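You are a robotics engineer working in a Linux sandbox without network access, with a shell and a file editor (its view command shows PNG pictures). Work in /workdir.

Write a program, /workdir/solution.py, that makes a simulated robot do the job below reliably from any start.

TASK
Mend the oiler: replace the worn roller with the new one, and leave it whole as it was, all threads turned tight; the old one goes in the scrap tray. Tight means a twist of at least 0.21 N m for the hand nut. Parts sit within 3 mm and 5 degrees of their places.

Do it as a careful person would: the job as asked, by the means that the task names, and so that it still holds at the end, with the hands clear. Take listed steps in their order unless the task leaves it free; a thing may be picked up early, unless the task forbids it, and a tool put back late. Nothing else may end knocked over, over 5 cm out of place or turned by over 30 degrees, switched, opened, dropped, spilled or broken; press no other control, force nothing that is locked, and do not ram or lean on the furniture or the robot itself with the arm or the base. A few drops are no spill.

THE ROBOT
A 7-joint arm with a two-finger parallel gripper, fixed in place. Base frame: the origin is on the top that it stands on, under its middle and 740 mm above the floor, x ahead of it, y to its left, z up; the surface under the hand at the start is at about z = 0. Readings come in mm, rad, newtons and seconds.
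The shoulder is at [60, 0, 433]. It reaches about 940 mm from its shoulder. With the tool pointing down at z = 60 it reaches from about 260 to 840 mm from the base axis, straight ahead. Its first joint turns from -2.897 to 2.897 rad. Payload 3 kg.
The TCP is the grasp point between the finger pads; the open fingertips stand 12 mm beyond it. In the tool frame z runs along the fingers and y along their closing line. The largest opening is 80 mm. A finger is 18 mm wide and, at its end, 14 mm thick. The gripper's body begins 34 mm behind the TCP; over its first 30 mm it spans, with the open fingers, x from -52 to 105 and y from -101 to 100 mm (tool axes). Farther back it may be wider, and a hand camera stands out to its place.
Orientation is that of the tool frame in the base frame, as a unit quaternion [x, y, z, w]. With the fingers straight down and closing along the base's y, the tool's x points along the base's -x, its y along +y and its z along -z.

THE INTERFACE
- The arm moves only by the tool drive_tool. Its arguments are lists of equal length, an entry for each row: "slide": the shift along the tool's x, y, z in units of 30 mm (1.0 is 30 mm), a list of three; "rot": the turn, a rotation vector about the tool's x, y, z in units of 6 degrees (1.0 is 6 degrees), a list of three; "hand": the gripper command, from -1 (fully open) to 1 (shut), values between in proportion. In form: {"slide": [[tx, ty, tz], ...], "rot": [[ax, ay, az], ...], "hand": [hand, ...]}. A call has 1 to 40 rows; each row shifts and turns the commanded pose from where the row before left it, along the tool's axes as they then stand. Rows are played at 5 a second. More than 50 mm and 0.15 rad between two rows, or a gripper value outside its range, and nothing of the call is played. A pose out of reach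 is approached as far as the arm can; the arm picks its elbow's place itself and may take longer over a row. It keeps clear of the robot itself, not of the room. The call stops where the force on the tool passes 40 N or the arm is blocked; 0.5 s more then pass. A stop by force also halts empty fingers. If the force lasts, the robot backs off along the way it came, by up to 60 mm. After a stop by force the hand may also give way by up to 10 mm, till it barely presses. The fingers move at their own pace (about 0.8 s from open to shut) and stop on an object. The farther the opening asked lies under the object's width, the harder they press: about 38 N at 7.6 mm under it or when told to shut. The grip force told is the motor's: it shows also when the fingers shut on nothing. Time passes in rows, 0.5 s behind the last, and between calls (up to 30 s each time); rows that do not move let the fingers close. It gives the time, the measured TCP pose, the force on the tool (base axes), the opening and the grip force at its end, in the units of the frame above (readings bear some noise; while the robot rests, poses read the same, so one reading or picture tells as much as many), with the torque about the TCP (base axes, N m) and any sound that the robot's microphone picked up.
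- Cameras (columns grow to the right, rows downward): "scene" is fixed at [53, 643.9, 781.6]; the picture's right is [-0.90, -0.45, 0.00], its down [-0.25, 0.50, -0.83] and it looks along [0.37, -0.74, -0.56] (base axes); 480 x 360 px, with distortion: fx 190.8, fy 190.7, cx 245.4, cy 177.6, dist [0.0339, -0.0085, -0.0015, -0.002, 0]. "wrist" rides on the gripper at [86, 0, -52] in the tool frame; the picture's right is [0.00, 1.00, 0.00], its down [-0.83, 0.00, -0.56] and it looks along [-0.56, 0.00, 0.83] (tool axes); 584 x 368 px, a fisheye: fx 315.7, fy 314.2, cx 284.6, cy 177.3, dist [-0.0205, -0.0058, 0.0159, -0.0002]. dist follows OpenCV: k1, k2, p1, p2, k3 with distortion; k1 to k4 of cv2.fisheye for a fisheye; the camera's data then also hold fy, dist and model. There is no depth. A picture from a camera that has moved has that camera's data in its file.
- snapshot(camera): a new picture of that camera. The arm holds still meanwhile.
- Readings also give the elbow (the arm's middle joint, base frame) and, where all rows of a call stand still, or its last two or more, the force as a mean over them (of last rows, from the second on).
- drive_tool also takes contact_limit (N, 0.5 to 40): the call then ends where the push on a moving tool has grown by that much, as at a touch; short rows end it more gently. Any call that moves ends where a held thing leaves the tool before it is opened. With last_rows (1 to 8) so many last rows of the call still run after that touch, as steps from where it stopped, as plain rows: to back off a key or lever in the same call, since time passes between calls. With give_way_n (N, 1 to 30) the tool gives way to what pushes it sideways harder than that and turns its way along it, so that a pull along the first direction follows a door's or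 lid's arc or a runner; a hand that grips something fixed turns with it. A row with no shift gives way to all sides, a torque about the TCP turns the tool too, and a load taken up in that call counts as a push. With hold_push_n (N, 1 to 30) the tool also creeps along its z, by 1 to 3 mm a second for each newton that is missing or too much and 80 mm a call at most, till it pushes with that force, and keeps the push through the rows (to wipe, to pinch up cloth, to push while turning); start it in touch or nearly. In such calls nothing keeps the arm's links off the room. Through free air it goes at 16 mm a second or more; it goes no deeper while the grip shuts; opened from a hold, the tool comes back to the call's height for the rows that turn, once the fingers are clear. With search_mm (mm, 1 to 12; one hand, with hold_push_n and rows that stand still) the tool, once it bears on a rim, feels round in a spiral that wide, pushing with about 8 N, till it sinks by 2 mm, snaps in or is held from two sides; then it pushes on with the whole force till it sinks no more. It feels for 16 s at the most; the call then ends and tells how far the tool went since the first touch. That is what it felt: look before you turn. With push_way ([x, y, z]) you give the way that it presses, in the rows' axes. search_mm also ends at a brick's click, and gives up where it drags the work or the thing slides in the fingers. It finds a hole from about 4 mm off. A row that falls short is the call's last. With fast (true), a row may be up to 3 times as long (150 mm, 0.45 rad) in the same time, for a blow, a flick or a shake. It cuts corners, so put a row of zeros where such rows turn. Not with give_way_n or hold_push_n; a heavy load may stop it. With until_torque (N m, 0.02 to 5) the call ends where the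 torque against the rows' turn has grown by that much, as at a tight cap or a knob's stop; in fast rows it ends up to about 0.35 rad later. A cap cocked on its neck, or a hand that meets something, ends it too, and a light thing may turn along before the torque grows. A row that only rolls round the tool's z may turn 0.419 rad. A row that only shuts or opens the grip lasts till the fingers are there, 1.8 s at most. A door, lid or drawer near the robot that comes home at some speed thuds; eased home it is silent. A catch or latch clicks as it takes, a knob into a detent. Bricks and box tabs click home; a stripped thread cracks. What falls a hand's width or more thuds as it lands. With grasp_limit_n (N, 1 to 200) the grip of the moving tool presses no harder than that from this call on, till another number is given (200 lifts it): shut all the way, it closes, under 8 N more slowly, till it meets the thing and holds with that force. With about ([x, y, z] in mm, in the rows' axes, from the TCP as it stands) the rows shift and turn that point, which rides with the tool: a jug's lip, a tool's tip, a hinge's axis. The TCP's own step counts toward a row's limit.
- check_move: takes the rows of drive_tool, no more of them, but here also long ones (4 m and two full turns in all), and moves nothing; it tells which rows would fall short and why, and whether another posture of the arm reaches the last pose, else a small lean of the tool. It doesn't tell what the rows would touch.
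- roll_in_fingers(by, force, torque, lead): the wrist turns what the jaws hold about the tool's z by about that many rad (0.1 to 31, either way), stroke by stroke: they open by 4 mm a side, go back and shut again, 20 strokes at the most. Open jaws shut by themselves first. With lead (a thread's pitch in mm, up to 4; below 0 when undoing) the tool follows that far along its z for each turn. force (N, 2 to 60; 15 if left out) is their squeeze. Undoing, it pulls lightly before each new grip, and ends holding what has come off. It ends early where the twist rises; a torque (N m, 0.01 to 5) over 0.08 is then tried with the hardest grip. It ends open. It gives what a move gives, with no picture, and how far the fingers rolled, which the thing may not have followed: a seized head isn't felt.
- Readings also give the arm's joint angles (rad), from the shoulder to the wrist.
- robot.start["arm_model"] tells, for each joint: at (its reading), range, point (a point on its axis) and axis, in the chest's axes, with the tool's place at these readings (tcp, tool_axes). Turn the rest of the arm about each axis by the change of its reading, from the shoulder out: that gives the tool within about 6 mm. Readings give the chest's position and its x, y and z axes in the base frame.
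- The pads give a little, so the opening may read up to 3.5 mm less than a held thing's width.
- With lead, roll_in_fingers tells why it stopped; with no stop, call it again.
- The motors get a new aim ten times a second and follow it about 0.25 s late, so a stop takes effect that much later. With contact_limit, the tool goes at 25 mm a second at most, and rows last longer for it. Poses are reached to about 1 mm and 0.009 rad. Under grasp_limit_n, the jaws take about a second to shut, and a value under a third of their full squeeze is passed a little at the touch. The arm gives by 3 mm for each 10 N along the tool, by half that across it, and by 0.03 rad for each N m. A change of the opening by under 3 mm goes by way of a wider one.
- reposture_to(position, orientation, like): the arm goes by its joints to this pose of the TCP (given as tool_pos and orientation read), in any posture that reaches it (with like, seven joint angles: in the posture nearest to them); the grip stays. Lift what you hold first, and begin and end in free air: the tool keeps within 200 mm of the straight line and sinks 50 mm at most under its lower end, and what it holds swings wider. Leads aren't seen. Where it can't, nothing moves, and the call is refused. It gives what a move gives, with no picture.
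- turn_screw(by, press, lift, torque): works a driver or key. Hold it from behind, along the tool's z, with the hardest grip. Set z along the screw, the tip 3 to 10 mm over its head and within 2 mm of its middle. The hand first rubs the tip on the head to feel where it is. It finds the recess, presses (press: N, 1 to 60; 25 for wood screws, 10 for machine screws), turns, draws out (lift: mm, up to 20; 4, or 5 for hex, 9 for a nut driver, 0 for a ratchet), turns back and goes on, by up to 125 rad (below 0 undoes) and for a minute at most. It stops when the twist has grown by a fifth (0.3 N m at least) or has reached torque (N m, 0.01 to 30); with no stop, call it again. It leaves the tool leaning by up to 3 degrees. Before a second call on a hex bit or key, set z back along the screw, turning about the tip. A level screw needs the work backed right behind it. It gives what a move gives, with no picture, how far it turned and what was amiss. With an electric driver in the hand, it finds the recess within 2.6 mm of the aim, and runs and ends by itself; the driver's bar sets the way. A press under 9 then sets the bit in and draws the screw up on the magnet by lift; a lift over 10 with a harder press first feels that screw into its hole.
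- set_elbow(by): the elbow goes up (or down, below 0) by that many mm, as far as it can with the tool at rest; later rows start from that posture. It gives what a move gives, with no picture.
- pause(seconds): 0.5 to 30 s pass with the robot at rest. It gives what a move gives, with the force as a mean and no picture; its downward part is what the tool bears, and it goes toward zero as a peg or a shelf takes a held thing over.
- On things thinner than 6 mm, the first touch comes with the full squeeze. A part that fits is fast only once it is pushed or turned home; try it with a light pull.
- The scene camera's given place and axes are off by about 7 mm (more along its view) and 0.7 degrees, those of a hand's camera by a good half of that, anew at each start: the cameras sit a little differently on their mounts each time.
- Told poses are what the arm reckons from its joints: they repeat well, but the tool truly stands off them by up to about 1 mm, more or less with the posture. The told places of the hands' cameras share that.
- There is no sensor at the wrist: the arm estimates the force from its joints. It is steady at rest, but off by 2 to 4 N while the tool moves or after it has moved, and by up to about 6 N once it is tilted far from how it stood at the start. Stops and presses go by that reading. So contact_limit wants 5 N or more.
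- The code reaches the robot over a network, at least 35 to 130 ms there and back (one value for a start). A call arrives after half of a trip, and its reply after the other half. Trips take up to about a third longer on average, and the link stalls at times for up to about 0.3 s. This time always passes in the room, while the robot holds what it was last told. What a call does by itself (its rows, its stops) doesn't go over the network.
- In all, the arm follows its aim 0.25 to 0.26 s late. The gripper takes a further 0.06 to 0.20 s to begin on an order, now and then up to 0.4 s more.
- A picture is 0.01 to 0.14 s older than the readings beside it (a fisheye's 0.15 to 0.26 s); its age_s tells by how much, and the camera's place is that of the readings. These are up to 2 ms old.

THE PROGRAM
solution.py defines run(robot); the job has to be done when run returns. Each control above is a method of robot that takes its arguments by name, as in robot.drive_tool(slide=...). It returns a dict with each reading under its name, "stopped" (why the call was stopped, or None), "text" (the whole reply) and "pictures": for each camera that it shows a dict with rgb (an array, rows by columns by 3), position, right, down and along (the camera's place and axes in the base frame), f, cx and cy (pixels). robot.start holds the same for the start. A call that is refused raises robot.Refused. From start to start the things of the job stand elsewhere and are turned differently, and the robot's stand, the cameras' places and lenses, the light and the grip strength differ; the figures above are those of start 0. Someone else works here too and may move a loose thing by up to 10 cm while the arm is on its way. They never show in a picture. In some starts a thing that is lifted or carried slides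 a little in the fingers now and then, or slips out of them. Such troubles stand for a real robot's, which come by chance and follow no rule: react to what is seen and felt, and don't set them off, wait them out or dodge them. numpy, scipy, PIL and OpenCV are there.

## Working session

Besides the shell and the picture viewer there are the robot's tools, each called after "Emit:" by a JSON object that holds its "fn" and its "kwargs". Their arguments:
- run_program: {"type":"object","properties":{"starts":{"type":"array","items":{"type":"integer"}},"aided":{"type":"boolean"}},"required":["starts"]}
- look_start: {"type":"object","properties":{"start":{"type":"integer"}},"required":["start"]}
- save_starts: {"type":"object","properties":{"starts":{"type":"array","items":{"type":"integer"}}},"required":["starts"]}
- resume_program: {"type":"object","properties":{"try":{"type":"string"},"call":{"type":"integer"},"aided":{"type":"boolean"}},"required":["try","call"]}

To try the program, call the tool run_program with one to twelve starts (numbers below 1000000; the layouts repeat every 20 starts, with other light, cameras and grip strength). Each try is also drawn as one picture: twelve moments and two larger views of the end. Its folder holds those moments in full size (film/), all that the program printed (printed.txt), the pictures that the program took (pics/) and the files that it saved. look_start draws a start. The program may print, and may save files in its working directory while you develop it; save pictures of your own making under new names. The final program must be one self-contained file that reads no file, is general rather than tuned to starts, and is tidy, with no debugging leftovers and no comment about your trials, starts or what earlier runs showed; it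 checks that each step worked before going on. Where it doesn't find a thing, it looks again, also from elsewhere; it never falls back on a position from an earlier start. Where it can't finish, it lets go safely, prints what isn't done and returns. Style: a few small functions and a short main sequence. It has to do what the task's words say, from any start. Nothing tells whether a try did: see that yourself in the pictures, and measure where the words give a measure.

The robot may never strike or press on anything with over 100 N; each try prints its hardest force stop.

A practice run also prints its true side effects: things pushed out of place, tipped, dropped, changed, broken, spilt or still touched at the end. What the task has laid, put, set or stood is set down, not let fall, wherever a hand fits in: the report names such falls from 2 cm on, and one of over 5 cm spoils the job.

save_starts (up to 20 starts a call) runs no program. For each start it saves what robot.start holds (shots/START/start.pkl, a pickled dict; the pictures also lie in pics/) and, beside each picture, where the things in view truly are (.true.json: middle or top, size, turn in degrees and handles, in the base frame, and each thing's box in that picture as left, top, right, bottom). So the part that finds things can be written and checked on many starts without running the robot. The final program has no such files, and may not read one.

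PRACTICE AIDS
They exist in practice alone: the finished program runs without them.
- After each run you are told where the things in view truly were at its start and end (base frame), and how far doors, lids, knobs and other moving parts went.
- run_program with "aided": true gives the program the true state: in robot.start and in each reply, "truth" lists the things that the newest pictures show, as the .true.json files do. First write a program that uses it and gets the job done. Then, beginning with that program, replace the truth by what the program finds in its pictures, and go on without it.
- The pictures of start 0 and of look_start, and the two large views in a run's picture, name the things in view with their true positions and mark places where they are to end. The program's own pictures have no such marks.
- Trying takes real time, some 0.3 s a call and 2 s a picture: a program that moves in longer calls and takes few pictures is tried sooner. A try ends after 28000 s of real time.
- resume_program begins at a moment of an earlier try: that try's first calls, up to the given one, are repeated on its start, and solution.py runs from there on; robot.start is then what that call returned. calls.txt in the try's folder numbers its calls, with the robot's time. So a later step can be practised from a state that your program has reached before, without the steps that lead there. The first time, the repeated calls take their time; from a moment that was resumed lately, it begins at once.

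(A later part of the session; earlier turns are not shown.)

```bash
cd /workdir; grep -h VERIFY runs/0{14,15,16,21}*/log.txt | sed 's/np.float64//g' | cut -c1-120; for r in runs/021*; do echo $r $(grep -h " roll_ " $r/log.txt | sed 's/.*Tz \([-0-9.]*\).* \(rose\).*rolled: \([0-9.]*\).*/R\3/; s/.*rolled: \([0-9.]*\).*/-\1/'); done
```

```text
   VERIFY [(121.0, -74.0)] [(121.0, -82.0)] 0.15 0.27 0.07
   VERIFY [(121.0, 176.0)] [(121.0, 166.0)] 0.15 0.38 0.03
   VERIFY [(121.0, 161.0)] [(121.0, 161.0)] 0.02 -0.1 0.07
   VERIFY [(121.0, 139.0)] [(121.0, 134.0)] 0.04 0.03 -0.11
   VERIFY [(121.0, -165.0)] [(121.0, -176.0)] -0.27 -0.19 -0.14
   VERIFY [(121.0, -65.0)] [(121.0, -75.0)] -0.18 0.02 0.08
   VERIFY [(121.0, 132.0)] [(121.0, 129.0)] 0.04 0.04 0.05
   VERIFY [(121.0, -139.0)] [(121.0, -147.0)] 0.02 0.24 0.11
   VERIFY [(121.0, 24.0)] [(121.0, 13.0)] -0.13 0.24 0.0
   VERIFY [(121.0, 63.0)] [(121.0, 53.0)] -0.09 0.01 0.0
   VERIFY [(121.0, -44.0)] [(121.0, -51.0)] -0.01 0.28 -0.04
   VERIFY [(121.0, 40.0)] [(121.0, 33.0)] -0.22 0.28 -0.06
   VERIFY [(121.0, 31.0)] [(121.0, 31.0)] -0.04 0.3 -0.13
   VERIFY [(121.0, -43.0)] [(121.0, -53.0)] -0.22 0.0 -0.32
   VERIFY [(121.0, -110.0)] [(121.0, -110.0)] -0.03 0.07 0.05
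   VERIFY [(121.0, -145.0)] [(121.0, -161.0)] -0.12 -0.29 -0.16
   VERIFY [(121.0, -148.0)] [(121.0, -156.0)] 0.08 0.12 -0.05
   VERIFY [(121.0, -167.0)] [(121.0, -167.0)] -0.15 0.06 -0.17
   VERIFY [(121.0, -168.0)] [(121.0, -168.0)] -0.03 -0.25 -0.11
   VERIFY [(121.0, -169.0)] [(121.0, -169.0)] -0.13 0.06 -0.26
   VERIFY [(121.0, -59.0)] [(121.0, -71.0)] 0.16 -0.02 0.01
   VERIFY [(121.0, 143.0)] [(121.0, 128.0)] -0.11 -0.03 0.12
   VERIFY [(121.0, 13.0)] [(121.0, 4.0)] -0.01 -0.16 0.01
   VERIFY [(121.0, -89.0)] [(121.0, -96.0)] 0.28 0.31 0.03
   VERIFY [(121.0, -36.0)] [(121.0, -46.0)] 0.16 -0.09 -0.09
   VERIFY [(121.0, -118.0)] [(121.0, -129.0)] 0.13 0.24 0.09
   VERIFY [(121.0, 137.0)] [(121.0, 128.0)] -0.11 0.02 -0.03
   VERIFY [(121.0, -107.0)] [(121.0, -114.0)] 0.13 -0.04 -0.09
   VERIFY [(121.0, 156.0)] [(121.0, 151.0)] 0.34 -0.06 -0.13
   VERIFY [(121.0, -30.0)] [(121.0, -30.0)] 0.05 -0.25 -0.12
   VERIFY [(121.0, 31.0)] [(121.0, 31.0)] 0.16 0.21 0.1
   VERIFY [(121.0, -90.0)] [(121.0, -101.0)] -0.02 0.48 0.16
   VERIFY [(121.0, -123.0)] [(121.0, -134.0)] 0.06 0.09 -0.02
   VERIFY [(121.0, 31.0)] [(121.0, 22.0)] -0.09 0.19 0.02
   VERIFY [(121.0, -86.0)] [(121.0, -91.0)] -0.01 0.19 -0.14
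   VERIFY [(121.0, -41.0)] [(121.0, -46.0)] 0.12 -0.23 -0.05
   VERIFY [(121.0, -101.0)] [(121.0, -116.0)] -0.08 0.29 0.05
   VERIFY [(121.0, -64.0)] [(121.0, -68.0)] -0.14 -0.19 0.02
   VERIFY [(121.0, -121.0)] [(121.0, -129.0)] 0.21 0.21 0.06
runs/021_start20 -7.994 R3.7 R3.944
runs/021_start21 R3.211 R4.014
runs/021_start23 R4.887 R4.992
runs/021_start24 -7.994 R0.803 R3.944
runs/021_start25 -7.994 R3.211 -7.994 -7.994 -7.994 -7.994 -7.994 -5.637 -5.62 -7.994 R2.164
runs/021_start27
runs/021_start28 -7.994 -7.994 -7.994 -7.994 -7.994 -7.994 -7.994 R3.526 R2.932
runs/021_start29
runs/021_start30 R2.618 R4.119
runs/021_start33 R3.386 R5.864
runs/021_start37 R2.007 R4.468
runs/021_start38 R6.336 R4.451
```

```bash
cd /workdir; grep -n "40 N\|passed" runs/021_start25/log.txt | cut -c1-220 | head; grep -n "PRINT\|MISHAP\|VERIFY" runs/021_start25/log.txt; cat runs/021_start25/printed.txt
```

```text
556:1046.8 #441 roll_ n0 8 25 1.25 0.44 [436.2, -157.9, 131.3] F [0.1, -1.0, -0.4] Tz 0.08 gap 27.0 19.5 the force on the tool passed its limit at 40 N (the readings are from after the stop); the  q37 -0.538 1.374 ['fing
584:1108.7 #460 roll_ n0 8 25 1.25 0.44 [434.4, -159.8, 132.1] F [-0.7, 1.9, -0.9] Tz -0.14 gap 27.0 20.2 the force on the tool passed its limit at 40 N (the readings are from after the stop); the  q37 -0.408 1.354 ['fin
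429:   VERIFY [(121.0, 156.0)] [(121.0, 151.0)] 0.34 -0.06 -0.13
558:!! MISHAP in tighten : it did not come tight
559:PRINT The first nut: it did not come tight.
614:   VERIFY [(121.0, -30.0)] [(121.0, -30.0)] 0.05 -0.25 -0.12
623:PRINT The oiler is mended.
The first nut: it did not come tight.
The oiler is mended.
END real 1631 cpu 37
```

```bash
cd /workdir; sed -n 505,614p runs/021_start25/log.txt | grep -v "check:" | grep "roll_\|SEATED\|n8 10\|locate" | sed 's/  */ /g' | cut -c1-330; grep -il "crack" runs/*/log.txt runs/*/printed.txt; grep -h "TIGHT =" src_0*/e_job.py; grep -h "TIGHT" runs/01[0-7]*/solution.py | sort | uniq -c
```

```text
 775.8 #410 drive n8 10 [435.2, -159.2, 129.8] F [-1.1, -0.5, 1.4] Tz 0.0 gap 39.1 0.0 q37 0.019 -0.735 
 821.5 #411 roll_ n0 8 25 1.25 0.44 [435.3, -158.8, 131.6] F [-1.7, 0.9, -0.3] Tz -0.06 gap 42.2 0.2 q37 0.255 -1.848 ['fingers rolled: 7.994']
 831.8 #416 drive n8 10 [435.3, -159.4, 129.5] F [-2.2, 0.4, 0.8] Tz 0.02 gap 39.1 0.1 q37 0.068 -0.665 
 865.5 #417 roll_ n0 8 25 1.25 0.44 [434.7, -158.4, 131.5] F [-1.0, -0.4, -0.7] Tz 0.11 gap 42.2 0.1 q37 -0.218 0.6 ['fingers rolled: 7.994']
 876.2 #422 drive n8 10 [435.6, -159.4, 129.8] F [-2.5, 0.9, 2.3] Tz -0.05 gap 39.1 0.0 q37 -0.023 -0.81 
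 909.8 #423 roll_ n0 8 25 1.25 0.44 [434.6, -158.1, 131.7] F [-2.3, 0.2, -0.5] Tz 0.05 gap 42.2 0.0 q37 -0.284 0.532 ['fingers rolled: 7.994']
 920.3 #428 drive n8 10 [435.2, -159.4, 130.2] F [-1.9, 1.4, 1.1] Tz 0.09 gap 39.1 0.0 q37 -0.054 -0.894 
 956.7 #429 roll_ n0 8 25 1.25 0.44 [434.4, -157.8, 130.8] F [-2.5, 1.2, 0.7] Tz -0.11 gap 42.2 0.0 q37 -0.309 0.508 ['fingers rolled: 7.994']
 967.1 #434 drive n8 10 [436.0, -160.1, 129.6] F [-1.4, -0.1, 1.0] Tz -0.02 gap 39.1 0.0 q37 -0.077 -0.92 
1008.0 #435 roll_ n0 8 25 1.25 0.44 [434.9, -159.5, 131.8] F [-0.8, 0.3, 0.1] Tz -0.15 gap 42.2 0.1 q37 -0.335 0.559 ['fingers rolled: 7.994']
1018.5 #440 drive n8 10 [435.6, -159.7, 129.6] F [-2.1, 1.9, 1.7] Tz 0.1 gap 39.1 0.1 q37 -0.089 -0.925 
1046.8 #441 roll_ n0 8 25 1.25 0.44 [436.2, -157.9, 131.3] F [0.1, -1.0, -0.4] Tz 0.08 gap 27.0 19.5 the force on the tool passed its limit at 40 N (the readings are from after the stop); the q37 -0.538 1.374 ['fingers rolled: 5.637']
 locate oiler [ 492.7 -216.99 -0.38 -44.93 -0.05 0.01] moved [ 0.92 -0.08 0.27 0. 0.02 0.01] q 0.72
 locate NUT [ 435.74 -159.95 123.65 -44.93 -0.09 0.97] moved [-0.49 0.18 -0.41 0.96 -0.04 0. ] q 0.73
 SEATED [-0.49 0.18 -0.41 0.96 -0.04 0. ]
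1073.3 #453 drive n8 10 [435.8, -159.7, 128.7] F [-2.1, 0.4, 0.9] Tz 0.02 gap 39.5 0.0 q37 0.054 -0.681 
1081.7 #459 drive n8 10 [435.1, -159.5, 130.0] F [-2.2, 0.1, 0.4] Tz 0.07 gap 39.5 0.0 q37 0.068 -0.693 
1108.7 #460 roll_ n0 8 25 1.25 0.44 [434.4, -159.8, 132.1] F [-0.7, 1.9, -0.9] Tz -0.14 gap 27.0 20.2 the force on the tool passed its limit at 40 N (the readings are from after the stop); the q37 -0.408 1.354 ['fingers rolled: 5.62']
1120.1 #465 drive n8 10 [435.4, -159.5, 129.9] F [-2.8, 0.6, 1.3] Tz 0.03 gap 38.8 0.1 q37 -0.037 -0.86 
1154.1 #466 roll_ n0 8 25 1.25 0.44 [433.8, -158.0, 132.1] F [-1.7, 1.7, -0.6] Tz -0.04 gap 41.8 0.0 q37 -0.295 0.513 ['fingers rolled: 7.994']
1164.8 #471 drive n8 10 [435.9, -159.4, 130.6] F [-2.3, 1.5, 0.2] Tz 0.0 gap 38.8 0.2 q37 -0.073 -0.899 
1190.7 #472 roll_ n0 8 25 1.25 0.44 [434.9, -159.0, 131.0] F [-1.4, -0.1, 0.7] Tz 0.03 gap 42.6 0.0 the twist at the wrist rose to the torque asked for q37 -0.443 0.916 ['fingers rolled: 2.164']
1202.2 #478 drive n8 10 [435.5, -159.8, 129.5] F [-1.7, 0.8, 0.3] Tz 0.15 gap 39.5 0.0 q37 -0.105 -0.962 
PITCH, THREAD, STROKE, TIGHT = 1.25, 7.5, 252, 0.38
PITCH, THREAD, TIGHT = 1.25, 7.5, 0.38
PITCH, THREAD, TIGHT = 1.25, 7.5, 0.44
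     37         arm.note(arm.robot.roll_in_fingers(by=8, force=25, lead=PITCH, torque=TIGHT))
      8         arm.note(arm.robot.roll_in_fingers(by=9, force=25, lead=PITCH, torque=TIGHT))
      8 PITCH, THREAD, STROKE, TIGHT = 1.25, 7.5, 252, 0.38
     37 PITCH, THREAD, TIGHT = 1.25, 7.5, 0.38
```

```bash
cd /workdir; for r in runs/01[0-7]* runs/021*; do echo $r $(grep -h "TIGHT =" $r/solution.py | sed 's/.*, //') $(grep -h " roll_ \|VERIFY" $r/log.txt | sed 's/np.float64//g; s/.*VERIFY \[(121.0, \([-0-9.]*\))\] \[(121.0, \([-0-9.]*\))\].*/V(\1,\2)/; s/.*Tz \([-0-9.]*\).* \(rose\).*rolled: \([0-9.]*\).*/R\3/; s/.*rolled: \([0-9.]*\).*/-\1/'); done 2>/dev/null | awk 'NF>2'
```

```text
runs/012_start14 0.38 R3.805 R5.271
runs/012_start2 0.38 R2.443 R0.017 R2.723 R5.672
runs/016_start0 0.38 R4.084 V(-74.0,-82.0) R3.368 V(176.0,166.0) R0.017 V(161.0,161.0)
runs/016_start11 0.38 R1.99 V(139.0,134.0) R3.857 V(-165.0,-176.0)
runs/016_start12 0.38 R3.211 V(-65.0,-75.0) -7.994 -5.917 R3.386 V(132.0,129.0)
runs/016_start15 0.38 R5.48 V(-139.0,-147.0) R2.042 V(24.0,13.0)
runs/016_start16 0.38 R1.937 V(63.0,53.0) R4.014 V(-44.0,-51.0)
runs/016_start19 0.38 -7.994 -7.994 -7.994 R2.286 V(40.0,33.0) R5.585 V(31.0,31.0) R2.007 V(-43.0,-53.0)
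runs/016_start2 0.38 R3.63 -7.994 R4.102 V(-110.0,-110.0) R2.025 V(-145.0,-161.0)
runs/016_start6 0.38 R1.937 V(-148.0,-156.0) -7.994 R0.192 R3.526 R0.524 V(-167.0,-167.0) R3.438 V(-168.0,-168.0) -7.994 R4.102 V(-169.0,-169.0)
runs/021_start20 0.44 -7.994 R3.7 V(-59.0,-71.0) R3.944 V(143.0,128.0)
runs/021_start21 0.44 R3.211 V(13.0,4.0) R4.014 V(-89.0,-96.0)
runs/021_start23 0.44 R4.887 V(-36.0,-46.0) R4.992 V(-118.0,-129.0)
runs/021_start24 0.44 -7.994 R0.803 V(137.0,128.0) R3.944 V(-107.0,-114.0)
runs/021_start25 0.44 -7.994 R3.211 V(156.0,151.0) -7.994 -7.994 -7.994 -7.994 -7.994 -5.637 -5.62 -7.994 R2.164 V(-30.0,-30.0)
runs/021_start28 0.44 -7.994 -7.994 -7.994 -7.994 -7.994 -7.994 -7.994 R3.526 V(31.0,31.0) R2.932
runs/021_start30 0.44 R2.618 V(-90.0,-101.0) R4.119 V(-123.0,-134.0)
runs/021_start33 0.44 R3.386 V(31.0,22.0) R5.864 V(-86.0,-91.0)
runs/021_start37 0.44 R2.007 V(-41.0,-46.0) R4.468 V(-101.0,-116.0)
runs/021_start38 0.44 R6.336 V(-64.0,-68.0) R4.451 V(-121.0,-129.0)
```

```bash
cd /workdir; grep -n "PRINT\|MISHAP" runs/021_start27/log.txt | head -30; n=$(grep -n "would fall short: row 1, 2" runs/021_start27/log.txt | head -1 | cut -d: -f1); echo $n; sed -n "$((n-45)),$((n+12))p" runs/021_start27/log.txt | sed 's/stopped in row \([0-9]*\): the force on the tool changed by.*q37/CONTACT@\1 q37/; s/  */ /g' | cut -c1-210
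```

```text
309:!! MISHAP in park : the arm was stopped on its way
310:PRINT The pressure roller: the arm was stopped on its way.
347:!! MISHAP in park : the arm was stopped on its way
348:PRINT The pressure roller: the arm was stopped on its way.
534:!! MISHAP in recover : the pressure roller was not found
535:!! MISHAP in persist : the pressure roller was not found
538:PRINT Stopped: the pressure roller was not found. Not done: fit pressure roller, fit oil bar, screw_on second nut, screw_on first nut
357
 443.8 #248 drive n1 [372.3, 162.9, 167.8] F [0.0, 1.5, -0.1] Tz -0.23 gap 41.1 0.1 q37 0.026 0.504 
 445.4 #249 drive n5 25 [372.0, 162.5, 177.9] F [0.1, 1.5, 0.3] Tz -0.23 gap 41.1 0.1 q37 0.03 0.499 
 447.9 #251 drive n9 [442.9, 170.8, 176.9] F [1.6, 2.2, 1.1] Tz 0.07 gap 41.1 0.0 q37 0.051 0.028 
 PIC 34
 POSTURE pressure roller [422.34 256.48 17.84 64.66 -0.39 77.3 ] 0.89 truth [([422.0, 256.0, 20.0], -115.0, 78)]
 452.1 #254 drive n8 [392.2, 237.7, 146.8] F [-0.3, 1.2, 1.8] Tz 0.01 gap 41.1 0.1 q37 0.096 0.108 
 PIC 35
 POSTURE pressure roller [423.22 256.66 17.51 65.19 -0.14 77.7 ] 0.88 truth [([422.0, 256.0, 20.0], -115.0, 78)]
== take ['pressure roller'] real 683
 457.2 #257 drive n11 [451.4, 243.5, 99.3] F [0.6, 3.3, 2.0] Tz -0.14 gap 41.1 0.0 q37 0.466 -0.773 
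 458.2 #258 drive n1 [451.4, 243.5, 99.3] F [0.4, 3.1, 1.6] Tz -0.21 gap 50.1 0.1 q37 0.466 -0.773 
 PIC 36
 locate ROLLER [422.54 256.23 19.05 64.76 0.33 76.61] moved [-0.67 1.6 -0.1 -1.09 -0.31 -0.56] q 0.83
 459.8 #260 drive n2 [449.6, 243.6, 94.0] F [0.2, 1.6, 1.0] Tz -0.13 gap 50.1 0.1 q37 0.461 -0.766 
 464.0 #261 drive n18 10 [426.0, 255.2, 28.3] F [0.4, 2.6, 1.7] Tz -0.04 gap 50.1 0.0 q37 0.396 -0.738 
 465.4 #262 drive n1 [426.2, 255.0, 29.2] F [0.8, 0.8, 3.4] Tz -0.13 gap 39.0 43.3 q37 0.398 -0.738 
 468.6 #263 drive n13 20 [425.0, 255.3, 74.0] F [0.9, 2.4, -5.3] Tz -0.23 gap 39.0 44.2 q37 0.457 -0.735 
 PIC 37
 locate ROLLER [421.46 256.74 63.26 64.38 -0.27 78.04] moved [ 0.34 0.1 -0.23 0.34 -0.4 0.04] q 0.68
 INHAND pressure roller [-6.8 -0.45 -4.75 56.14 6.99 -3.89] oil [-128.39 112.56 64.25 64.25 -0.28 78.07] truth [([422.0, 256.0, 64.0], -115.0, 78)]
== park [] real 709
 477.4 #266 drive n26 [310.3, 216.7, 83.4] F [-0.8, 2.3, 0.0] Tz -0.41 gap 33.9 0.1 q37 0.737 -1.22 
 PIC 38
 locate ROLLER [ 317.8 224.43 74.81 -179.73 -2.06 28.61] moved [-7.27 -0.44 0.5 8.85 -1.66 0.87] q 0.3
 locate ROLLER [331.22 224.86 73.9 179.65 -0.56 33.99] moved [-20.7 -1.09 -0.18 14.23 -0.56 -0.29] q 0.39
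 locate ROLLER [ 315.9 224.62 73.38 -171.73 -5.16 33.16] moved [-7.5 -0.13 -0.12 14.06 3.69 0.54] q 0.39
 locate ROLLER [304.19 226.62 77.92 175.14 11.91 11.53] moved [ 8.05 -0.49 4.81 -7.96 4.19 -0.17] q 0.28
 locate ROLLER [ 317.42 226.03 72.81 -161.98 -11.86 30.32] moved [-11.63 0.46 1.23 13.74 7.08 1.46] q 0.34
 locate ROLLER [310.07 225.41 80.64 165.1 13.2 6.87] moved [ 3.23 1.09 6.63 -10.37 -4.37 -0.6 ] q 0.1
 locate ROLLER [ 317.34 222.6 51.25 -155.06 -27.15 27.78] moved [-22.42 1.11 -17.04 14.61 1.17 1.62] q 0.39
 locate ROLLER [324.63 221.09 88.18 162.06 36.48 38.73] moved [-12.2 0.22 7.27 22.13 10. -0.69] q 0.28
 locate ROLLER [ 313.82 228.46 57.71 -146.44 -45.94 4.46] moved [-23.23 0.46 -7.16 -4.07 -7.82 -0.66] q 0.21
 locate ROLLER [317.34 224.52 92.44 146.8 33.95 -1.48] moved [-6.26 0.16 13.59 -9.85 -3.8 1.74] q 0.11
 INHAND pressure roller [-6.8 -0.45 -4.75 56.14 6.99 -3.89] oil [-239.39 79.89 75.52 -179.97 -0.21 19.74] truth [([312.0, 275.0, 21.0], 0.0, 119)]
 480.9 #268 drive n2 [310.3, 216.7, 83.2] F [-0.9, 2.6, 0.7] Tz -0.41 gap 0.0 33.2 stopped in row 1: the held thing left the tool; the commanded pose is now the measured one q37 0.737 -1.22 
!! MISHAP in park : the arm was stopped on its way
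PRINT The pressure roller: the arm was stopped on its way.
== recover ['pressure roller'] real 733
 481.9 #269 drive n1 [310.3, 216.7, 83.2] F [-0.8, 2.1, 0.6] Tz -0.41 gap 15.0 0.0 q37 0.737 -1.22 
 486.9 #270 drive n22 25 [310.4, 216.4, 174.8] F [-2.0, 2.6, -0.6] Tz -0.63 gap 15.0 0.0 q37 0.915 -1.175 
 check: would fall short: row 3 (row 3: the arm would meet the robot's body; short by 1.0 mm and 0.052 rad; another po
 check: would fall short: row 3 (row 3: the arm would meet the robot's body; short by 3.0 mm and 0.105 rad; another po
 491.9 #274 drive n15 [350.3, 159.1, 161.1] F [0.3, 2.3, 1.7] Tz 0.01 gap 15.0 0.1 q37 -0.744 0.468 
 PIC 39
 check: would fall short: row 3, 4, 5, 6, 7, 8, 9 (row 3: joint 6, 7 at its end (1 is at the shoulder); short by 13.0 
 check: would fall short: row 1, 2, 3 (row 1: joint 5, 6 at its end (1 is at the shoulder); short by 7.0 mm and 0.017 
 check: would fall short: row 4, 5, 6, 7, 8, 9 (row 4: joint 6, 7 at its end (1 is at the shoulder); short by 29.0 mm 
 check: would fall short: row 2, 3 (row 2: joint 5, 6 at its end (1 is at the shoulder); short by 59.0 mm and 0.122 ra
 check: would fall short: row 4, 5, 6, 7, 8 (row 4: joint 6, 7 at its end (1 is at the shoulder); short by 29.0 mm and
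 check: would fall short: row 2, 3 (row 2: joint 5, 6 at its end (1 is at the shoulder); short by 57.0 mm and 0.0 rad;
 check: would fall short: row 3, 4, 5, 6, 7, 8, 9 (row 3: joint 5, 6 at its end (1 is at the shoulder); short by 34.0 
 check: would fall short: row 1, 2, 3, 4 (row 1: joint 5, 6 at its end (1 is at the shoulder); short by 8.0 mm and 0.0
 check: would fall short: row 3, 4, 5, 6, 7, 8, 9 (row 3: joint 6, 7 at its end (1 is at the shoulder); short by 21.0 
 check: would fall short: row 2, 3, 4 (row 2: joint 5, 6 at its end (1 is at the shoulder); short by 81.0 mm and 0.07 
 check: would fall short: row 2, 3, 4 (row 2: joint 5, 6 at its end (1 is at the shoulder); short by 80.0 mm and 0.0 r
 check: would fall short: row 2, 3, 4, 5, 6, 7, 8, 9 (row 2: joint 5, 6 at its end (1 is at the shoulder); short by 17
 check: would fall short: row 1, 2, 3, 4, 5 (row 1: joint 5, 6 at its end (1 is at the shoulder); short by 11.0 mm and
 check: would fall short: row 3, 4, 5, 6, 7, 8, 9 (row 3: joint 5, 6, 7 at its end (1 is at the shoulder); short by 52
```

```bash
cd /workdir; grep -n "PRINT\|MISHAP" runs/021_start29/log.txt | head -8; n=$(grep -n "PRINT" runs/021_start29/log.txt | head -1 | cut -d: -f1); sed -n "$((n-50)),$((n+45))p" runs/021_start29/log.txt | grep -v check: | sed 's/stopped in row \([0-9]*\): the force on the tool changed by.*q37/CONTACT@\1 q37/; s/  */ /g' | cut -c1-230
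```

```text
164:!! MISHAP in park : the arm was stopped on its way
165:PRINT The oil bar: the arm was stopped on its way.
303:!! MISHAP in take : the oil bar is not where it was
304:PRINT The oil bar: the oil bar is not where it was.
319:!! MISHAP in take : the oil bar is not where it was
320:PRINT The oil bar: the oil bar is not where it was.
335:!! MISHAP in take : the oil bar is not where it was
336:PRINT The oil bar: the oil bar is not where it was.
 186.0 #105 drive n11 [244.8, 479.6, 133.3] F [0.5, 4.5, -0.4] Tz -0.01 gap 26.7 41.7 q37 -0.096 -2.566 
 187.4 #106 drive n1 [245.1, 478.7, 133.2] F [0.7, 1.2, 0.0] Tz -0.05 gap 38.6 0.1 q37 -0.096 -2.567 
 190.2 #107 drive n11 [245.8, 479.4, 133.2] F [-0.6, -0.5, -0.6] Tz -0.04 gap 38.6 0.1 q37 -0.803 0.997 
 191.2 #108 drive n1 [245.5, 479.6, 133.1] F [0.3, 1.5, -0.6] Tz -0.01 gap 26.7 41.9 q37 -0.799 0.988 
 194.0 #109 drive n11 [244.5, 479.7, 133.9] F [0.7, 3.4, -2.0] Tz 0.04 gap 26.4 42.3 q37 -0.098 -2.557 
 196.2 #110 drive n1 [244.5, 479.6, 133.8] F [-0.8, -0.9, -2.0] Tz 0.01 gap 39.6 0.1 q37 -0.099 -2.555 
 198.9 #111 drive n11 [245.2, 478.9, 134.0] F [0.3, 0.3, -0.3] Tz 0.01 gap 39.6 0.1 q37 -0.799 0.998 
 199.9 #112 drive n1 [245.6, 479.7, 134.1] F [1.7, 3.3, -0.9] Tz 0.04 gap 26.4 42.8 q37 -0.796 0.988 
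 202.7 #113 drive n11 [244.8, 479.5, 134.9] F [2.8, 3.0, 0.5] Tz -0.19 gap 26.4 41.4 q37 -0.098 -2.562 
 204.1 #114 drive n1 [245.6, 479.2, 134.9] F [1.2, -0.6, -0.1] Tz -0.03 gap 39.3 0.1 q37 -0.098 -2.559 
 206.9 #115 drive n11 [245.4, 479.4, 134.8] F [0.0, 0.3, -0.7] Tz 0.01 gap 39.3 0.0 q37 -0.806 0.998 
 207.9 #116 drive n1 [245.7, 479.6, 134.9] F [0.9, 1.3, -0.6] Tz -0.02 gap 26.4 41.8 q37 -0.805 0.988 
 210.8 #117 drive n11 [244.4, 479.7, 135.6] F [-1.2, 1.7, -0.3] Tz -0.07 gap 26.4 41.7 q37 -0.108 -2.574 
 211.7 #118 drive n1 [245.5, 479.0, 135.6] F [0.8, -0.2, -1.5] Tz -0.04 gap 39.3 0.1 q37 -0.11 -2.571 
 214.5 #119 drive n11 [245.1, 479.2, 135.5] F [0.6, 0.5, -0.3] Tz 0.03 gap 39.3 0.0 q37 -0.819 1.011 
 215.8 #120 drive n1 [245.5, 479.8, 135.8] F [1.7, 2.4, -0.8] Tz -0.03 gap 26.4 42.0 q37 -0.817 1.004 
 218.6 #121 drive n11 [244.3, 479.6, 136.5] F [-2.0, 4.5, -1.0] Tz 0.08 gap 26.4 41.9 q37 -0.112 -2.581 
 219.9 #122 drive n1 [244.8, 478.5, 136.5] F [0.0, 1.0, -1.0] Tz 0.1 gap 39.6 0.0 q37 -0.112 -2.583 
 222.7 #123 drive n11 [245.4, 479.5, 136.5] F [-0.1, 0.0, -0.5] Tz 0.11 gap 39.6 0.1 q37 -0.822 1.012 
 223.7 #124 drive n1 [245.6, 479.8, 136.6] F [1.7, 0.9, -0.5] Tz 0.0 gap 26.7 42.0 q37 -0.82 1.011 
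 226.5 #125 drive n11 [244.6, 479.3, 136.9] F [-0.6, 0.1, -2.0] Tz -0.09 gap 26.7 41.7 q37 -0.12 -2.58 
 227.8 #126 drive n4 8 [244.6, 479.3, 140.4] F [-0.1, 0.4, -1.3] Tz 0.09 gap 26.7 41.8 q37 -0.124 -2.573 
 228.6 #127 drive n1 [244.6, 479.3, 140.3] F [0.1, 0.4, -1.3] Tz 0.13 gap 26.7 42.2 q37 -0.122 -2.573 
 230.6 #128 drive n7 20 [245.0, 478.7, 158.9] F [0.0, -0.7, -1.2] Tz -0.01 gap 26.7 41.9 q37 -0.131 -2.559 
 PIC 11
 locate NUT [ 245.52 478.62 153.33 -149.87 -0.71 0.08] moved [-0.39 0.32 -0.07 0.02 -0.93 0.01] q 0.91
 INHAND second nut [-0.39 0.32 -0.07 0.02 -0.93 0.01] oil [ 79.26 -0.34 154.26 120.19 -0.72 0.03] truth [([245.0, 479.0, 151.0], 130.0, 0), ([85.0, 440.0, 8.0], 15.0, 0)]
== park [] real 346
 236.5 #131 drive n22 [105.8, 539.4, 70.0] F [0.0, 1.0, 0.7] Tz -0.01 gap 26.7 41.4 q37 -0.351 -0.536 
 PIC 12
 locate NUT [105.96 538.79 64.89 90.01 0.58 -0.08] moved [-0.13 -0.47 0.46 -0.02 0.62 0. ] q 0.87
 INHAND second nut [-0.53 -0.15 0.38 0. -0.31 0.01] oil [139.35 139.33 65.94 0.07 0.54 -0.05] truth [([106.0, 539.0, 63.0], 9.0, 1), ([85.0, 440.0, 8.0], 15.0, 0)]
 237.9 #133 drive n2 [104.8, 540.0, 65.6] F [0.9, 0.8, -0.5] Tz 0.16 gap 26.7 42.2 q37 -0.335 -0.546 
 241.3 #134 drive n14 8 [104.5, 540.7, 15.2] F [0.7, -0.7, 3.5] Tz -0.01 gap 26.7 41.7 q37 -0.255 -0.571 
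 242.7 #135 drive n1 [104.4, 540.7, 15.2] F [1.3, -0.1, -0.8] Tz 0.04 gap 46.5 0.1 q37 -0.257 -0.569 
 245.3 #136 drive n10 15 [104.7, 539.9, 43.2] F [1.5, 0.5, -0.9] Tz 0.02 gap 46.5 0.1 q37 -0.288 -0.546 
== persist ['oil bar'] real 368
== take ['oil bar'] real 368
 248.1 #138 drive n11 [245.4, 399.5, 177.1] F [0.4, 1.3, -0.3] Tz -0.14 gap 46.5 0.1 q37 -0.71 -0.517 
 249.4 #139 drive n1 [245.3, 399.5, 176.8] F [1.2, 1.3, 0.7] Tz -0.17 gap 49.5 0.1 q37 -0.709 -0.511 
 250.4 #140 drive n2 [245.2, 399.4, 171.3] F [0.6, 1.0, 0.4] Tz -0.15 gap 49.5 0.1 q37 -0.698 -0.515 
 253.0 #141 drive n10 10 [245.1, 399.5, 137.0] F [1.2, 0.2, 0.2] Tz -0.23 gap 49.5 0.0 q37 -0.649 -0.548 
 254.7 #142 drive n1 [245.2, 399.5, 137.2] F [-0.1, 1.1, -0.4] Tz -0.16 gap 29.7 42.1 q37 -0.648 -0.552 
 257.0 #143 drive n9 20 [244.7, 399.1, 167.2] F [0.4, -0.4, -3.7] Tz -0.15 gap 29.7 42.2 q37 -0.71 -0.534 
 PIC 13
 locate BAR [244.78 398.79 166.12 89.98 -0.24 0. ] moved [-0.17 -0.08 -0.2 -0.1 0.22 0.16] q 0.82
 INHAND oil bar [-0.31 -0.09 -0.08 -0.13 -0.05 0.1 ] oil [ -0.58 0.3 167. 0.04 -0.27 0.04] truth [([245.0, 400.0, 156.0], -90.0, 0)]
== park [] real 381
 260.6 #146 drive n20 [155.6, 532.3, 176.1] F [0.4, -1.6, 0.6] Tz -0.06 gap 0.0 30.5 stopped in row 11: the held thing left the tool; the commanded pose is now the measured on q37 -0.555 -0.356 ['heard: thud']
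!! MISHAP in park : the arm was stopped on its way
PRINT The oil bar: the arm was stopped on its way.
== recover ['oil bar'] real 385
 261.7 #147 drive n1 [156.8, 531.6, 176.3] F [-0.7, -1.4, -0.1] Tz -0.01 gap 14.9 0.0 q37 -0.555 -0.356 ['heard: thud']
 263.3 #148 drive n5 25 [156.8, 531.6, 186.2] F [0.9, 0.7, -1.8] Tz -0.15 gap 14.9 0.0 q37 -0.56 -0.351 
 264.9 #150 drive n5 [158.8, 545.7, 174.9] F [0.8, 0.0, 0.4] Tz 0.03 gap 14.9 0.0 q37 -0.56 -0.244 
 PIC 14
 POSTURE oil bar [ 64.13 485.8 34.8 72.06 0.08 0.05] 0.65 truth [([68.0, 487.0, 34.0], -105.0, 7)]
 267.8 #153 drive n9 [64.1, 403.3, 226.3] F [-0.2, -0.8, -0.4] Tz -0.12 gap 14.9 0.1 q37 -0.665 -0.009 
 PIC 15
 POSTURE oil bar [ 68.68 492. 35.66 73.57 0.04 0.06] 0.74 truth [([68.0, 487.0, 34.0], -105.0, 7)]
== persist ['pressure roller'] real 396
== take ['pressure roller'] real 396
 270.9 #156 drive n9 [245.5, 393.7, 144.5] F [2.1, -0.1, 0.4] Tz 0.01 gap 14.9 0.0 q37 -0.6 -0.714 
 272.2 #157 drive n1 [245.3, 393.6, 144.3] F [2.0, -0.3, 0.4] Tz 0.06 gap 60.1 0.1 q37 -0.599 -0.714 
 273.2 #158 drive n2 [245.0, 394.1, 139.1] F [2.5, -0.9, 0.9] Tz -0.03 gap 60.1 0.0 q37 -0.581 -0.723 
 276.6 #159 drive n14 10 [245.0, 394.3, 85.0] F [0.8, 0.0, 0.2] Tz -0.06 gap 60.1 0.1 q37 -0.431 -0.822 
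 278.3 #160 drive n1 [245.0, 394.3, 85.1] F [1.0, 0.7, 0.0] Tz 0.0 gap 39.6 41.9 q37 -0.431 -0.822 
 281.6 #161 drive n14 20 [244.9, 393.8, 134.6] F [0.6, -0.7, -6.4] Tz 0.05 gap 39.6 42.0 q37 -0.564 -0.728 
 PIC 16
 locate ROLLER [244.71 399.16 127.92 89.91 -0.58 -0.11] moved [ 0.35 0.33 0.19 -0.08 -0.62 -0.04] q 0.81
 INHAND pressure roller [ 0.36 0.24 -0.19 0.07 -0.53 0.14] oil [ -0.18 0.4 128.79 -0.04 -0.62 -0.08] truth [([245.0, 400.0, 129.0], -90.0, 0)]
== park [] real 411
 287.8 #164 drive n22 [25.9, 634.3, 81.5] F [0.9, 0.1, -4.5] Tz 0.06 gap 39.6 42.0 q37 -0.398 -0.22 
 PIC 17
 locate ROLLER [ 26.05 639.51 74.76 90.02 0.32 -0.14] moved [-0.08 -0.35 0.01 -0.04 0.25 0.03] q 0.83
 INHAND pressure roller [ 0.28 -0.11 -0.18 0.03 -0.28 0.17] oil [239.97 219.34 75.92 0.08 0.28 -0.11] truth [([26.0, 640.0, 76.0], -90.0, 0)]
 289.4 #166 drive n2 [25.2, 633.9, 76.5] F [1.0, 0.6, -5.5] Tz -0.13 gap 39.6 41.7 q37 -0.389 -0.225 
 293.3 #167 drive n14 8 [24.6, 634.1, 27.1] F [-0.5, -0.1, -6.7] Tz 0.07 gap 39.6 41.5 CONTACT@14 q37 -0.363 -0.236 
 294.3 #168 drive n1 [24.6, 634.2, 27.2] F [-0.6, 0.6, -0.4] Tz 0.11 gap 59.7 0.2 q37 -0.363 -0.236 
 296.9 #169 drive n10 15 [24.8, 634.2, 56.9] F [1.1, -0.9, -1.2] Tz -0.17 gap 59.7 0.1 q37 -0.377 -0.229 
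== persist ['worn roller'] real 430
== take ['worn roller'] real 430
 300.3 #171 drive n14 [244.8, 364.8, 144.3] F [0.1, -1.6, -0.3] Tz -0.06 gap 59.7 0.1 q37 -0.698 -0.557 
 301.1 #172 drive n1 [244.8, 364.9, 144.3] F [0.3, -1.4, -0.6] Tz -0.1 gap 59.7 0.1 q37 -0.698 -0.557 
 302.0 #173 drive n2 [244.8, 364.9, 138.9] F [0.7, -0.2, -1.3] Tz -0.09 gap 59.7 0.1 q37 -0.686 -0.562 
 307.2 #174 drive n23 10 [244.9, 365.2, 42.4] F [2.2, 1.3, -0.2] Tz -0.15 gap 59.7 0.1 q37 -0.497 -0.62 
 308.7 #175 drive n1 [244.8, 365.2, 42.5] F [2.5, 0.9, 0.1] Tz -0.15 gap 39.6 41.6 q37 -0.496 -0.62 
 313.7 #176 drive n22 20 [244.7, 364.8, 134.7] F [0.3, -0.3, -6.2] Tz -0.09 gap 39.6 42.3 q37 -0.665 -0.546 
 PIC 18
 locate ROLLER [244.29 399.41 127.48 90.14 0.95 0.05] moved [ 0.56 0.71 -0.79 0.17 0.65 0.27] q 0.79
 INHAND worn roller [ 0.64 0.56 -0.57 0.34 0.7 0.33] oil [ 0.06 0.82 128.36 0.2 0.91 0.08] truth [([245.0, 400.0, 129.0], -90.0, 0)]
 320.4 #179 drive n28 [333.5, 87.6, 101.1] F [1.2, -1.1, -5.6] Tz -0.11 gap 39.6 41.9 q37 -0.731 -0.716 
 PIC 19
 locate ROLLER [335.55 121.81 94.32 85.93 1.76 0.64] moved [-0.43 -0.18 -0.02 0.71 1.57 -0.43] q 0.8
 INHAND worn roller [ 0.21 0.37 -0.59 1.04 2.27 -0.1 ] oil [-277.42 -90.72 94.96 -4.01 1.72 0.67] truth [([336.0, 122.0, 94.0], -94.0, 2)]
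 locate TRAY [334.54 123.89 -0.96 86.97 0.26 0.1 ] moved [ 1.54 0.51 -0.9 0.15 0.12 0.57] q 0.67
```

View /workdir/runs/021_start29/film.png

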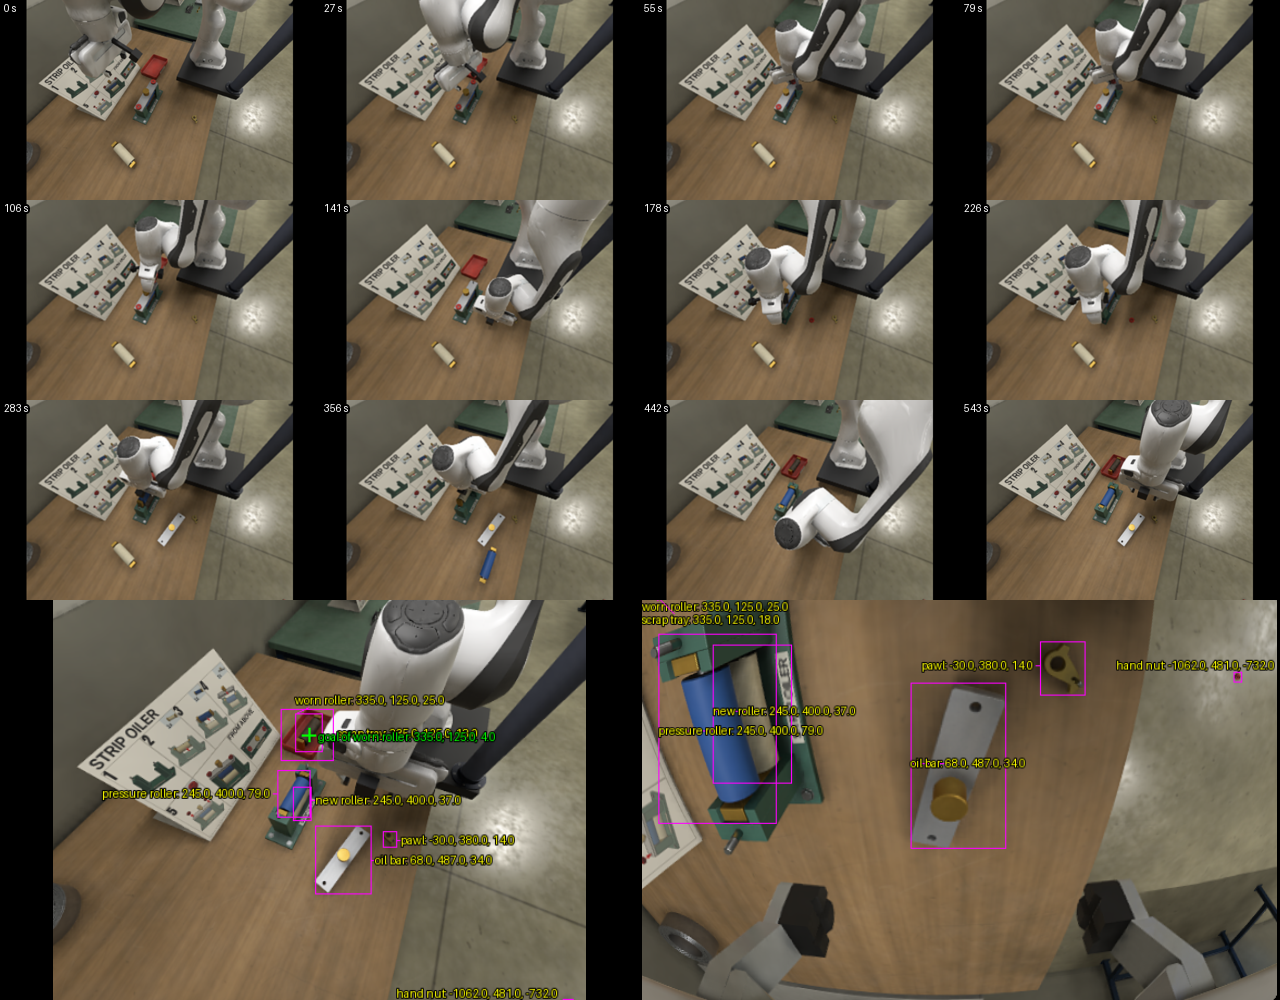

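```bash
cd /workdir; cat dev/slips.py; for r in runs/01[0-7]* runs/021*; do awk -v r=$r '/== persist/{p=$0} /^==/{last=$2} /left the tool|slipped out/{ if ($0 ~ /drive/) {split(p,a,"\x27"); s=$0; sub(/ F .*row/," row",s); sub(/:.*/,"",s); print r, a[2], last, s}}' $r/log.txt; done 2>/dev/null | sed 's/runs.//' | cut -c1-130
```

```text
import glob,re,sys,pickle,numpy as np
for f in sorted(glob.glob(f'/workdir/runs/{sys.argv[1]}_start*/log.txt')):
    L=open(f).read().split('\n'); d=f[:-8]
    for i,l in enumerate(L):
        if 'held thing left' in l:
            name=[m for m in L[:i] if m.startswith('== persist')][-1].split("'")[1]; tn='hand nut' if 'nut' in name else name
            at=np.array(eval(re.search(r'\[[^\]]*\]',l).group())); seen=None
            for m in L[i:i+150]:
                if 'PIC' in m:
                    p=pickle.load(open(f"{d}/v{int(m.split()[1]):03d}.pkl",'rb')); st=p['state']
                    oth=[T[:2,3] for k,T in st['loose'].items() if k!=name and 'nut' in k]+[(st['oiler']@[s,0,0,1])[:2] for k,s in(('first nut',-80),('second nut',80)) if k in st['seated'] and k!=name]
                    c=[t for t in p['truth'] or [] if t['name']==tn and 'centre' in t and (tn!='hand nut' or all(np.linalg.norm(t['centre'][:2]-o)>8 for o in oth))]
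                    if c: t=c[0]; seen=(t['centre'],t.get('tilt'),'dist',round(np.linalg.norm(t['centre'][:2]-at[:2])),'oil',(np.linalg.inv(st['oiler'])@np.r_[t['centre'],1])[:2].round()); break
            print(d.split('/')[-1],name,at,seen)
012_start4 oil bar park  247.4 #142 drive n11 [623.5, 85.9, 87.1] row 11
014_start11 second nut park  234.7 #137 drive n19 [469.0, 236.7, 67.6] row 19
014_start11 new roller park  421.2 #416 drive n4 [544.0, 227.3, 86.5] row 4
014_start13 oil bar park  265.7 #147 drive n21 [407.6, 52.3, 92.6] row 21
014_start13 worn roller take  344.8 #197 drive n9 20 [342.9, -307.1, 70.7] row 9
014_start13 new roller take  838.8 #1115 drive n9 20 [425.7, -305.1, 72.4] row 9
014_start4 first nut park  133.7 #77 drive n30 [359.6, 383.3, 140.2] row 28
014_start7 new roller park  536.7 #583 drive n11 8 [315.3, 224.0, 54.0] row 7
015_start13 new roller recover  511.4 #294 drive n27 25 [417.8, -297.8, 175.0] row 27
015_start4 first nut park  142.7 #79 drive n11 8 [358.4, 383.8, 28.6] row 10
015_start4 pressure roller line_up  507.0 #278 drive n15 [429.9, 107.3, 168.0] row 7
015_start7 worn roller take  312.2 #176 drive n29 [754.1, 216.7, 171.0] row 20
016_start10 pressure roller park  282.1 #161 drive n18 [25.7, 514.1, 81.8] row 18
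016_start12 new roller take  330.1 #192 drive n12 20 [374.3, 256.3, 60.6] row 8
016_start12 second nut take  508.4 #306 drive n12 20 [505.6, 46.2, 56.2] row 11
016_start16 new roller line_up  422.2 #226 drive n15 [315.3, 328.7, 170.5] row 9
016_start16 new roller line_up  445.0 #243 drive n15 [314.3, 309.2, 170.2] row 8
016_start16 oil bar line_up  588.4 #353 drive n40 [46.9, 443.1, 330.6] row 15
016_start7 second nut park  238.3 #131 drive n27 [428.9, -14.7, 69.7] row 27
016_start7 pressure roller take  423.7 #251 drive n12 20 [644.9, -54.1, 61.1] row 9
021_start20 first nut park  134.5 #76 drive n28 [483.1, -378.7, 156.8] row 25
021_start21 pressure roller park  309.5 #171 drive n26 [284.8, 344.8, 210.1] row 21
021_start24 second nut line_up  474.2 #270 drive n13 [578.6, 244.6, 157.1] row 13
021_start27 pressure roller park  480.9 #268 drive n2 [310.3, 216.7, 83.2] row 1
021_start29 oil bar park  260.6 #146 drive n20 [155.6, 532.3, 176.1] row 11
021_start33 first nut park  135.9 #76 drive n27 [424.8, -78.6, 159.6] row 23
```

```bash
cd /workdir/dev; cat v.py t15.py t19.py
```

```text
import sys,pickle,glob,time
for f in('a_base','b_view','c_arm','d_site','e_job'): exec(open(f'/workdir/src/{f}.py').read())
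np.set_printoptions(suppress=True,precision=2,linewidth=200)
def L(f):
    p=pickle.load(open(f,'rb'))
    if isinstance(p,dict) and 'rgb' in p and p['rgb'].ndim<3: p['rgb']=cv2.imdecode(p['rgb'],1)
    return p
def stack(ims,cols):
    H=max(i.shape[0] for i in ims);W=max(i.shape[1] for i in ims)
    ims=[np.pad(i,((0,H-i.shape[0]),(0,W-i.shape[1]),(0,0))) for i in ims]
    while len(ims)%cols: ims.append(np.zeros_like(ims[0]))
    return np.vstack([np.hstack(ims[i:i+cols]) for i in range(0,len(ims),cols)])
def draw(v,items,sc=2,text='',edges=False):
    im=(255*(v.lens['rgb'][...,::-1]/255.)**.75).astype(np.uint8)
    if edges: im[v.edge_distance.min(2)==0]=(0,255,0)
    im[v.blind&(np.indices(v.blind.shape).sum(0)%6==0)]=(255,255,0)
    im=cv2.resize(im,None,fx=sc,fy=sc,interpolation=cv2.INTER_CUBIC)
    for shape,T in items:
        C=inv(v.camera)@T; P,_=outline(shape,C)
        for x,y in (v.pixels(apply(C,P))+.5)*sc-.5:
            if abs(x)+abs(y)<1e4: cv2.circle(im,(int(round(x)),int(round(y))),1,(255,0,255),-1)
    cv2.putText(im,text,(5,20),0,.6,(0,255,255),2)
    return im
from rel2 import *
def P(T): return np.r_[T[:3,3],Rotation.from_matrix(T[:3,:3]).as_euler('ZYX',degrees=True)]
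def H(T): return np.r_[T[:3,3],Rotation.from_matrix(T[:3,:3]*[-1,1,-1]).as_euler("ZXY",degrees=True)]
class A:
    opening=80
    def can_reach(s,g): return -205<polar(g)[0][3]<115 and FOLDED+3<stretch(g)<STRETCHED-3
def mk(run):
    site,vs=survey_views(run); site.carve(vs); site.held=None; site.arm=A(); return site
if __name__=='__main__':
  for run in ('016_start7','016_start18','016_start12'):
    site=mk(run)
    print('--- tumbles',run)
    for name,post in (('first nut',KINDS['first nut'].postures[1]),('first nut',KINDS['first nut'].postures[3]),('pressure roller',pose(z=19.7,roll=-89))):
        site.seated=[n for n in site.seated if n!=name]
        T=site.oiler@pose(80,-130,0,40)@post
        for i in range(7):
            site.loose[name]=T; t=time.time()
            c=choose_grip(site,name,seat_for,5)
            if c is None: print('none'); break
            site.loose.pop(name)
            ih=inv(c[1])@c[0]; low=lowered(name,ih); pl=place_on_bench(site,name,ih); T2=pl@low@ih
            print(name,'at',P(inv(site.oiler)@T)[:2],'tilt',round(tilt(T)),'grip',H(inv(footing(T))@c[1])[3:],'seat',seat_for(site,name,ih) is not None,'low',H(low)[3:],'-> tilt',round(tilt(T2)),round(time.time()-t,1))
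            if tilt(T)<15: break
            tl=tilt(T2)
            if name=='first nut': T=footing(T2)@(KINDS[name].postures[0] if tl<40 else KINDS[name].postures[1] if tl>115 else pose(z=13.2)@pose(yaw=bearing(inv(footing(T2))[:3,:3]@T2[:3,2]))@pose(pitch=90))
            else: T=footing(T2)@(KINDS[name].postures[0] if tl<30 else pose(z=19.7,roll=69))
        site.loose.pop(name,None)
  for run in ('016_start17','016_start0','016_start18','016_start2','016_start6','016_start10','016_start11','016_start12','016_start15','016_start16','016_start19'):
    site=mk(run); site.seated=[]; t=time.time(); o=grips_with_room(site,'new roller',5); c=choose_grip(site,'new roller',seat_for,5)
    print(run,P(inv(site.oiler)@site.loose['new roller']),len(o),None if c is None else (H(inv(c[0])@c[1]),seat_for(site,'new roller',inv(c[1])@c[0]) is not None),round(time.time()-t,1))
from t15 import *
done=set()
for run in sorted(glob.glob('/workdir/runs/01[56]_*'))[::-1]:
    run=run.split('/')[-1]
    if run[4:] in done: continue
    done.add(run[4:]); site=mk(run); row=[]; t=time.time()
    for name in ('first nut','second nut','oil bar','pressure roller'):
        site.seated.remove(name); pl=place_on_bench(site,name,inv(KINDS[name].grips[0]))
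        site.loose[name]=pl; row.append(P(inv(site.oiler)@pl)[[0,1,3]].round().astype(int).tolist())
    site.seated=[]; ih=inv(FELT.grips[0]); name='worn roller'; pl=place_in_tray(site,name,ih); re=''
    if pl is None:
        site.loose[name]=place_on_bench(site,name,ih); c=choose_grip(site,name,place_in_tray,5); ih=inv(c[1])@c[0]; pl=place_in_tray(site,name,ih); re=H(inv(ih)).round()[[0,5]]; site.loose.pop(name)
    hr=None if pl is None else round(site.headroom(wrist(pl@lowered(name,ih)),cloud(FOREARM,20),-40))
    if run in('016_start0','016_start17'): site.carve([getview(run,n) for n in range(19,26)])
    o=grips_with_room(site,'new roller',5); back=[]
    for name in ('new roller','pressure roller','oil bar','second nut','first nut'):
        c=choose_grip(site,name,seat_for,5); back.append(None if c is None else int(seat_for(site,name,inv(c[1])@c[0]) is not None)); site.loose.pop(name); site.seated.append(name)
    print(run,row,'tray',re,None if pl is None else P(inv(site.loose['scrap tray'])@pl)[[0,1,3]].round(),hr,'grips',len(o),back)
```

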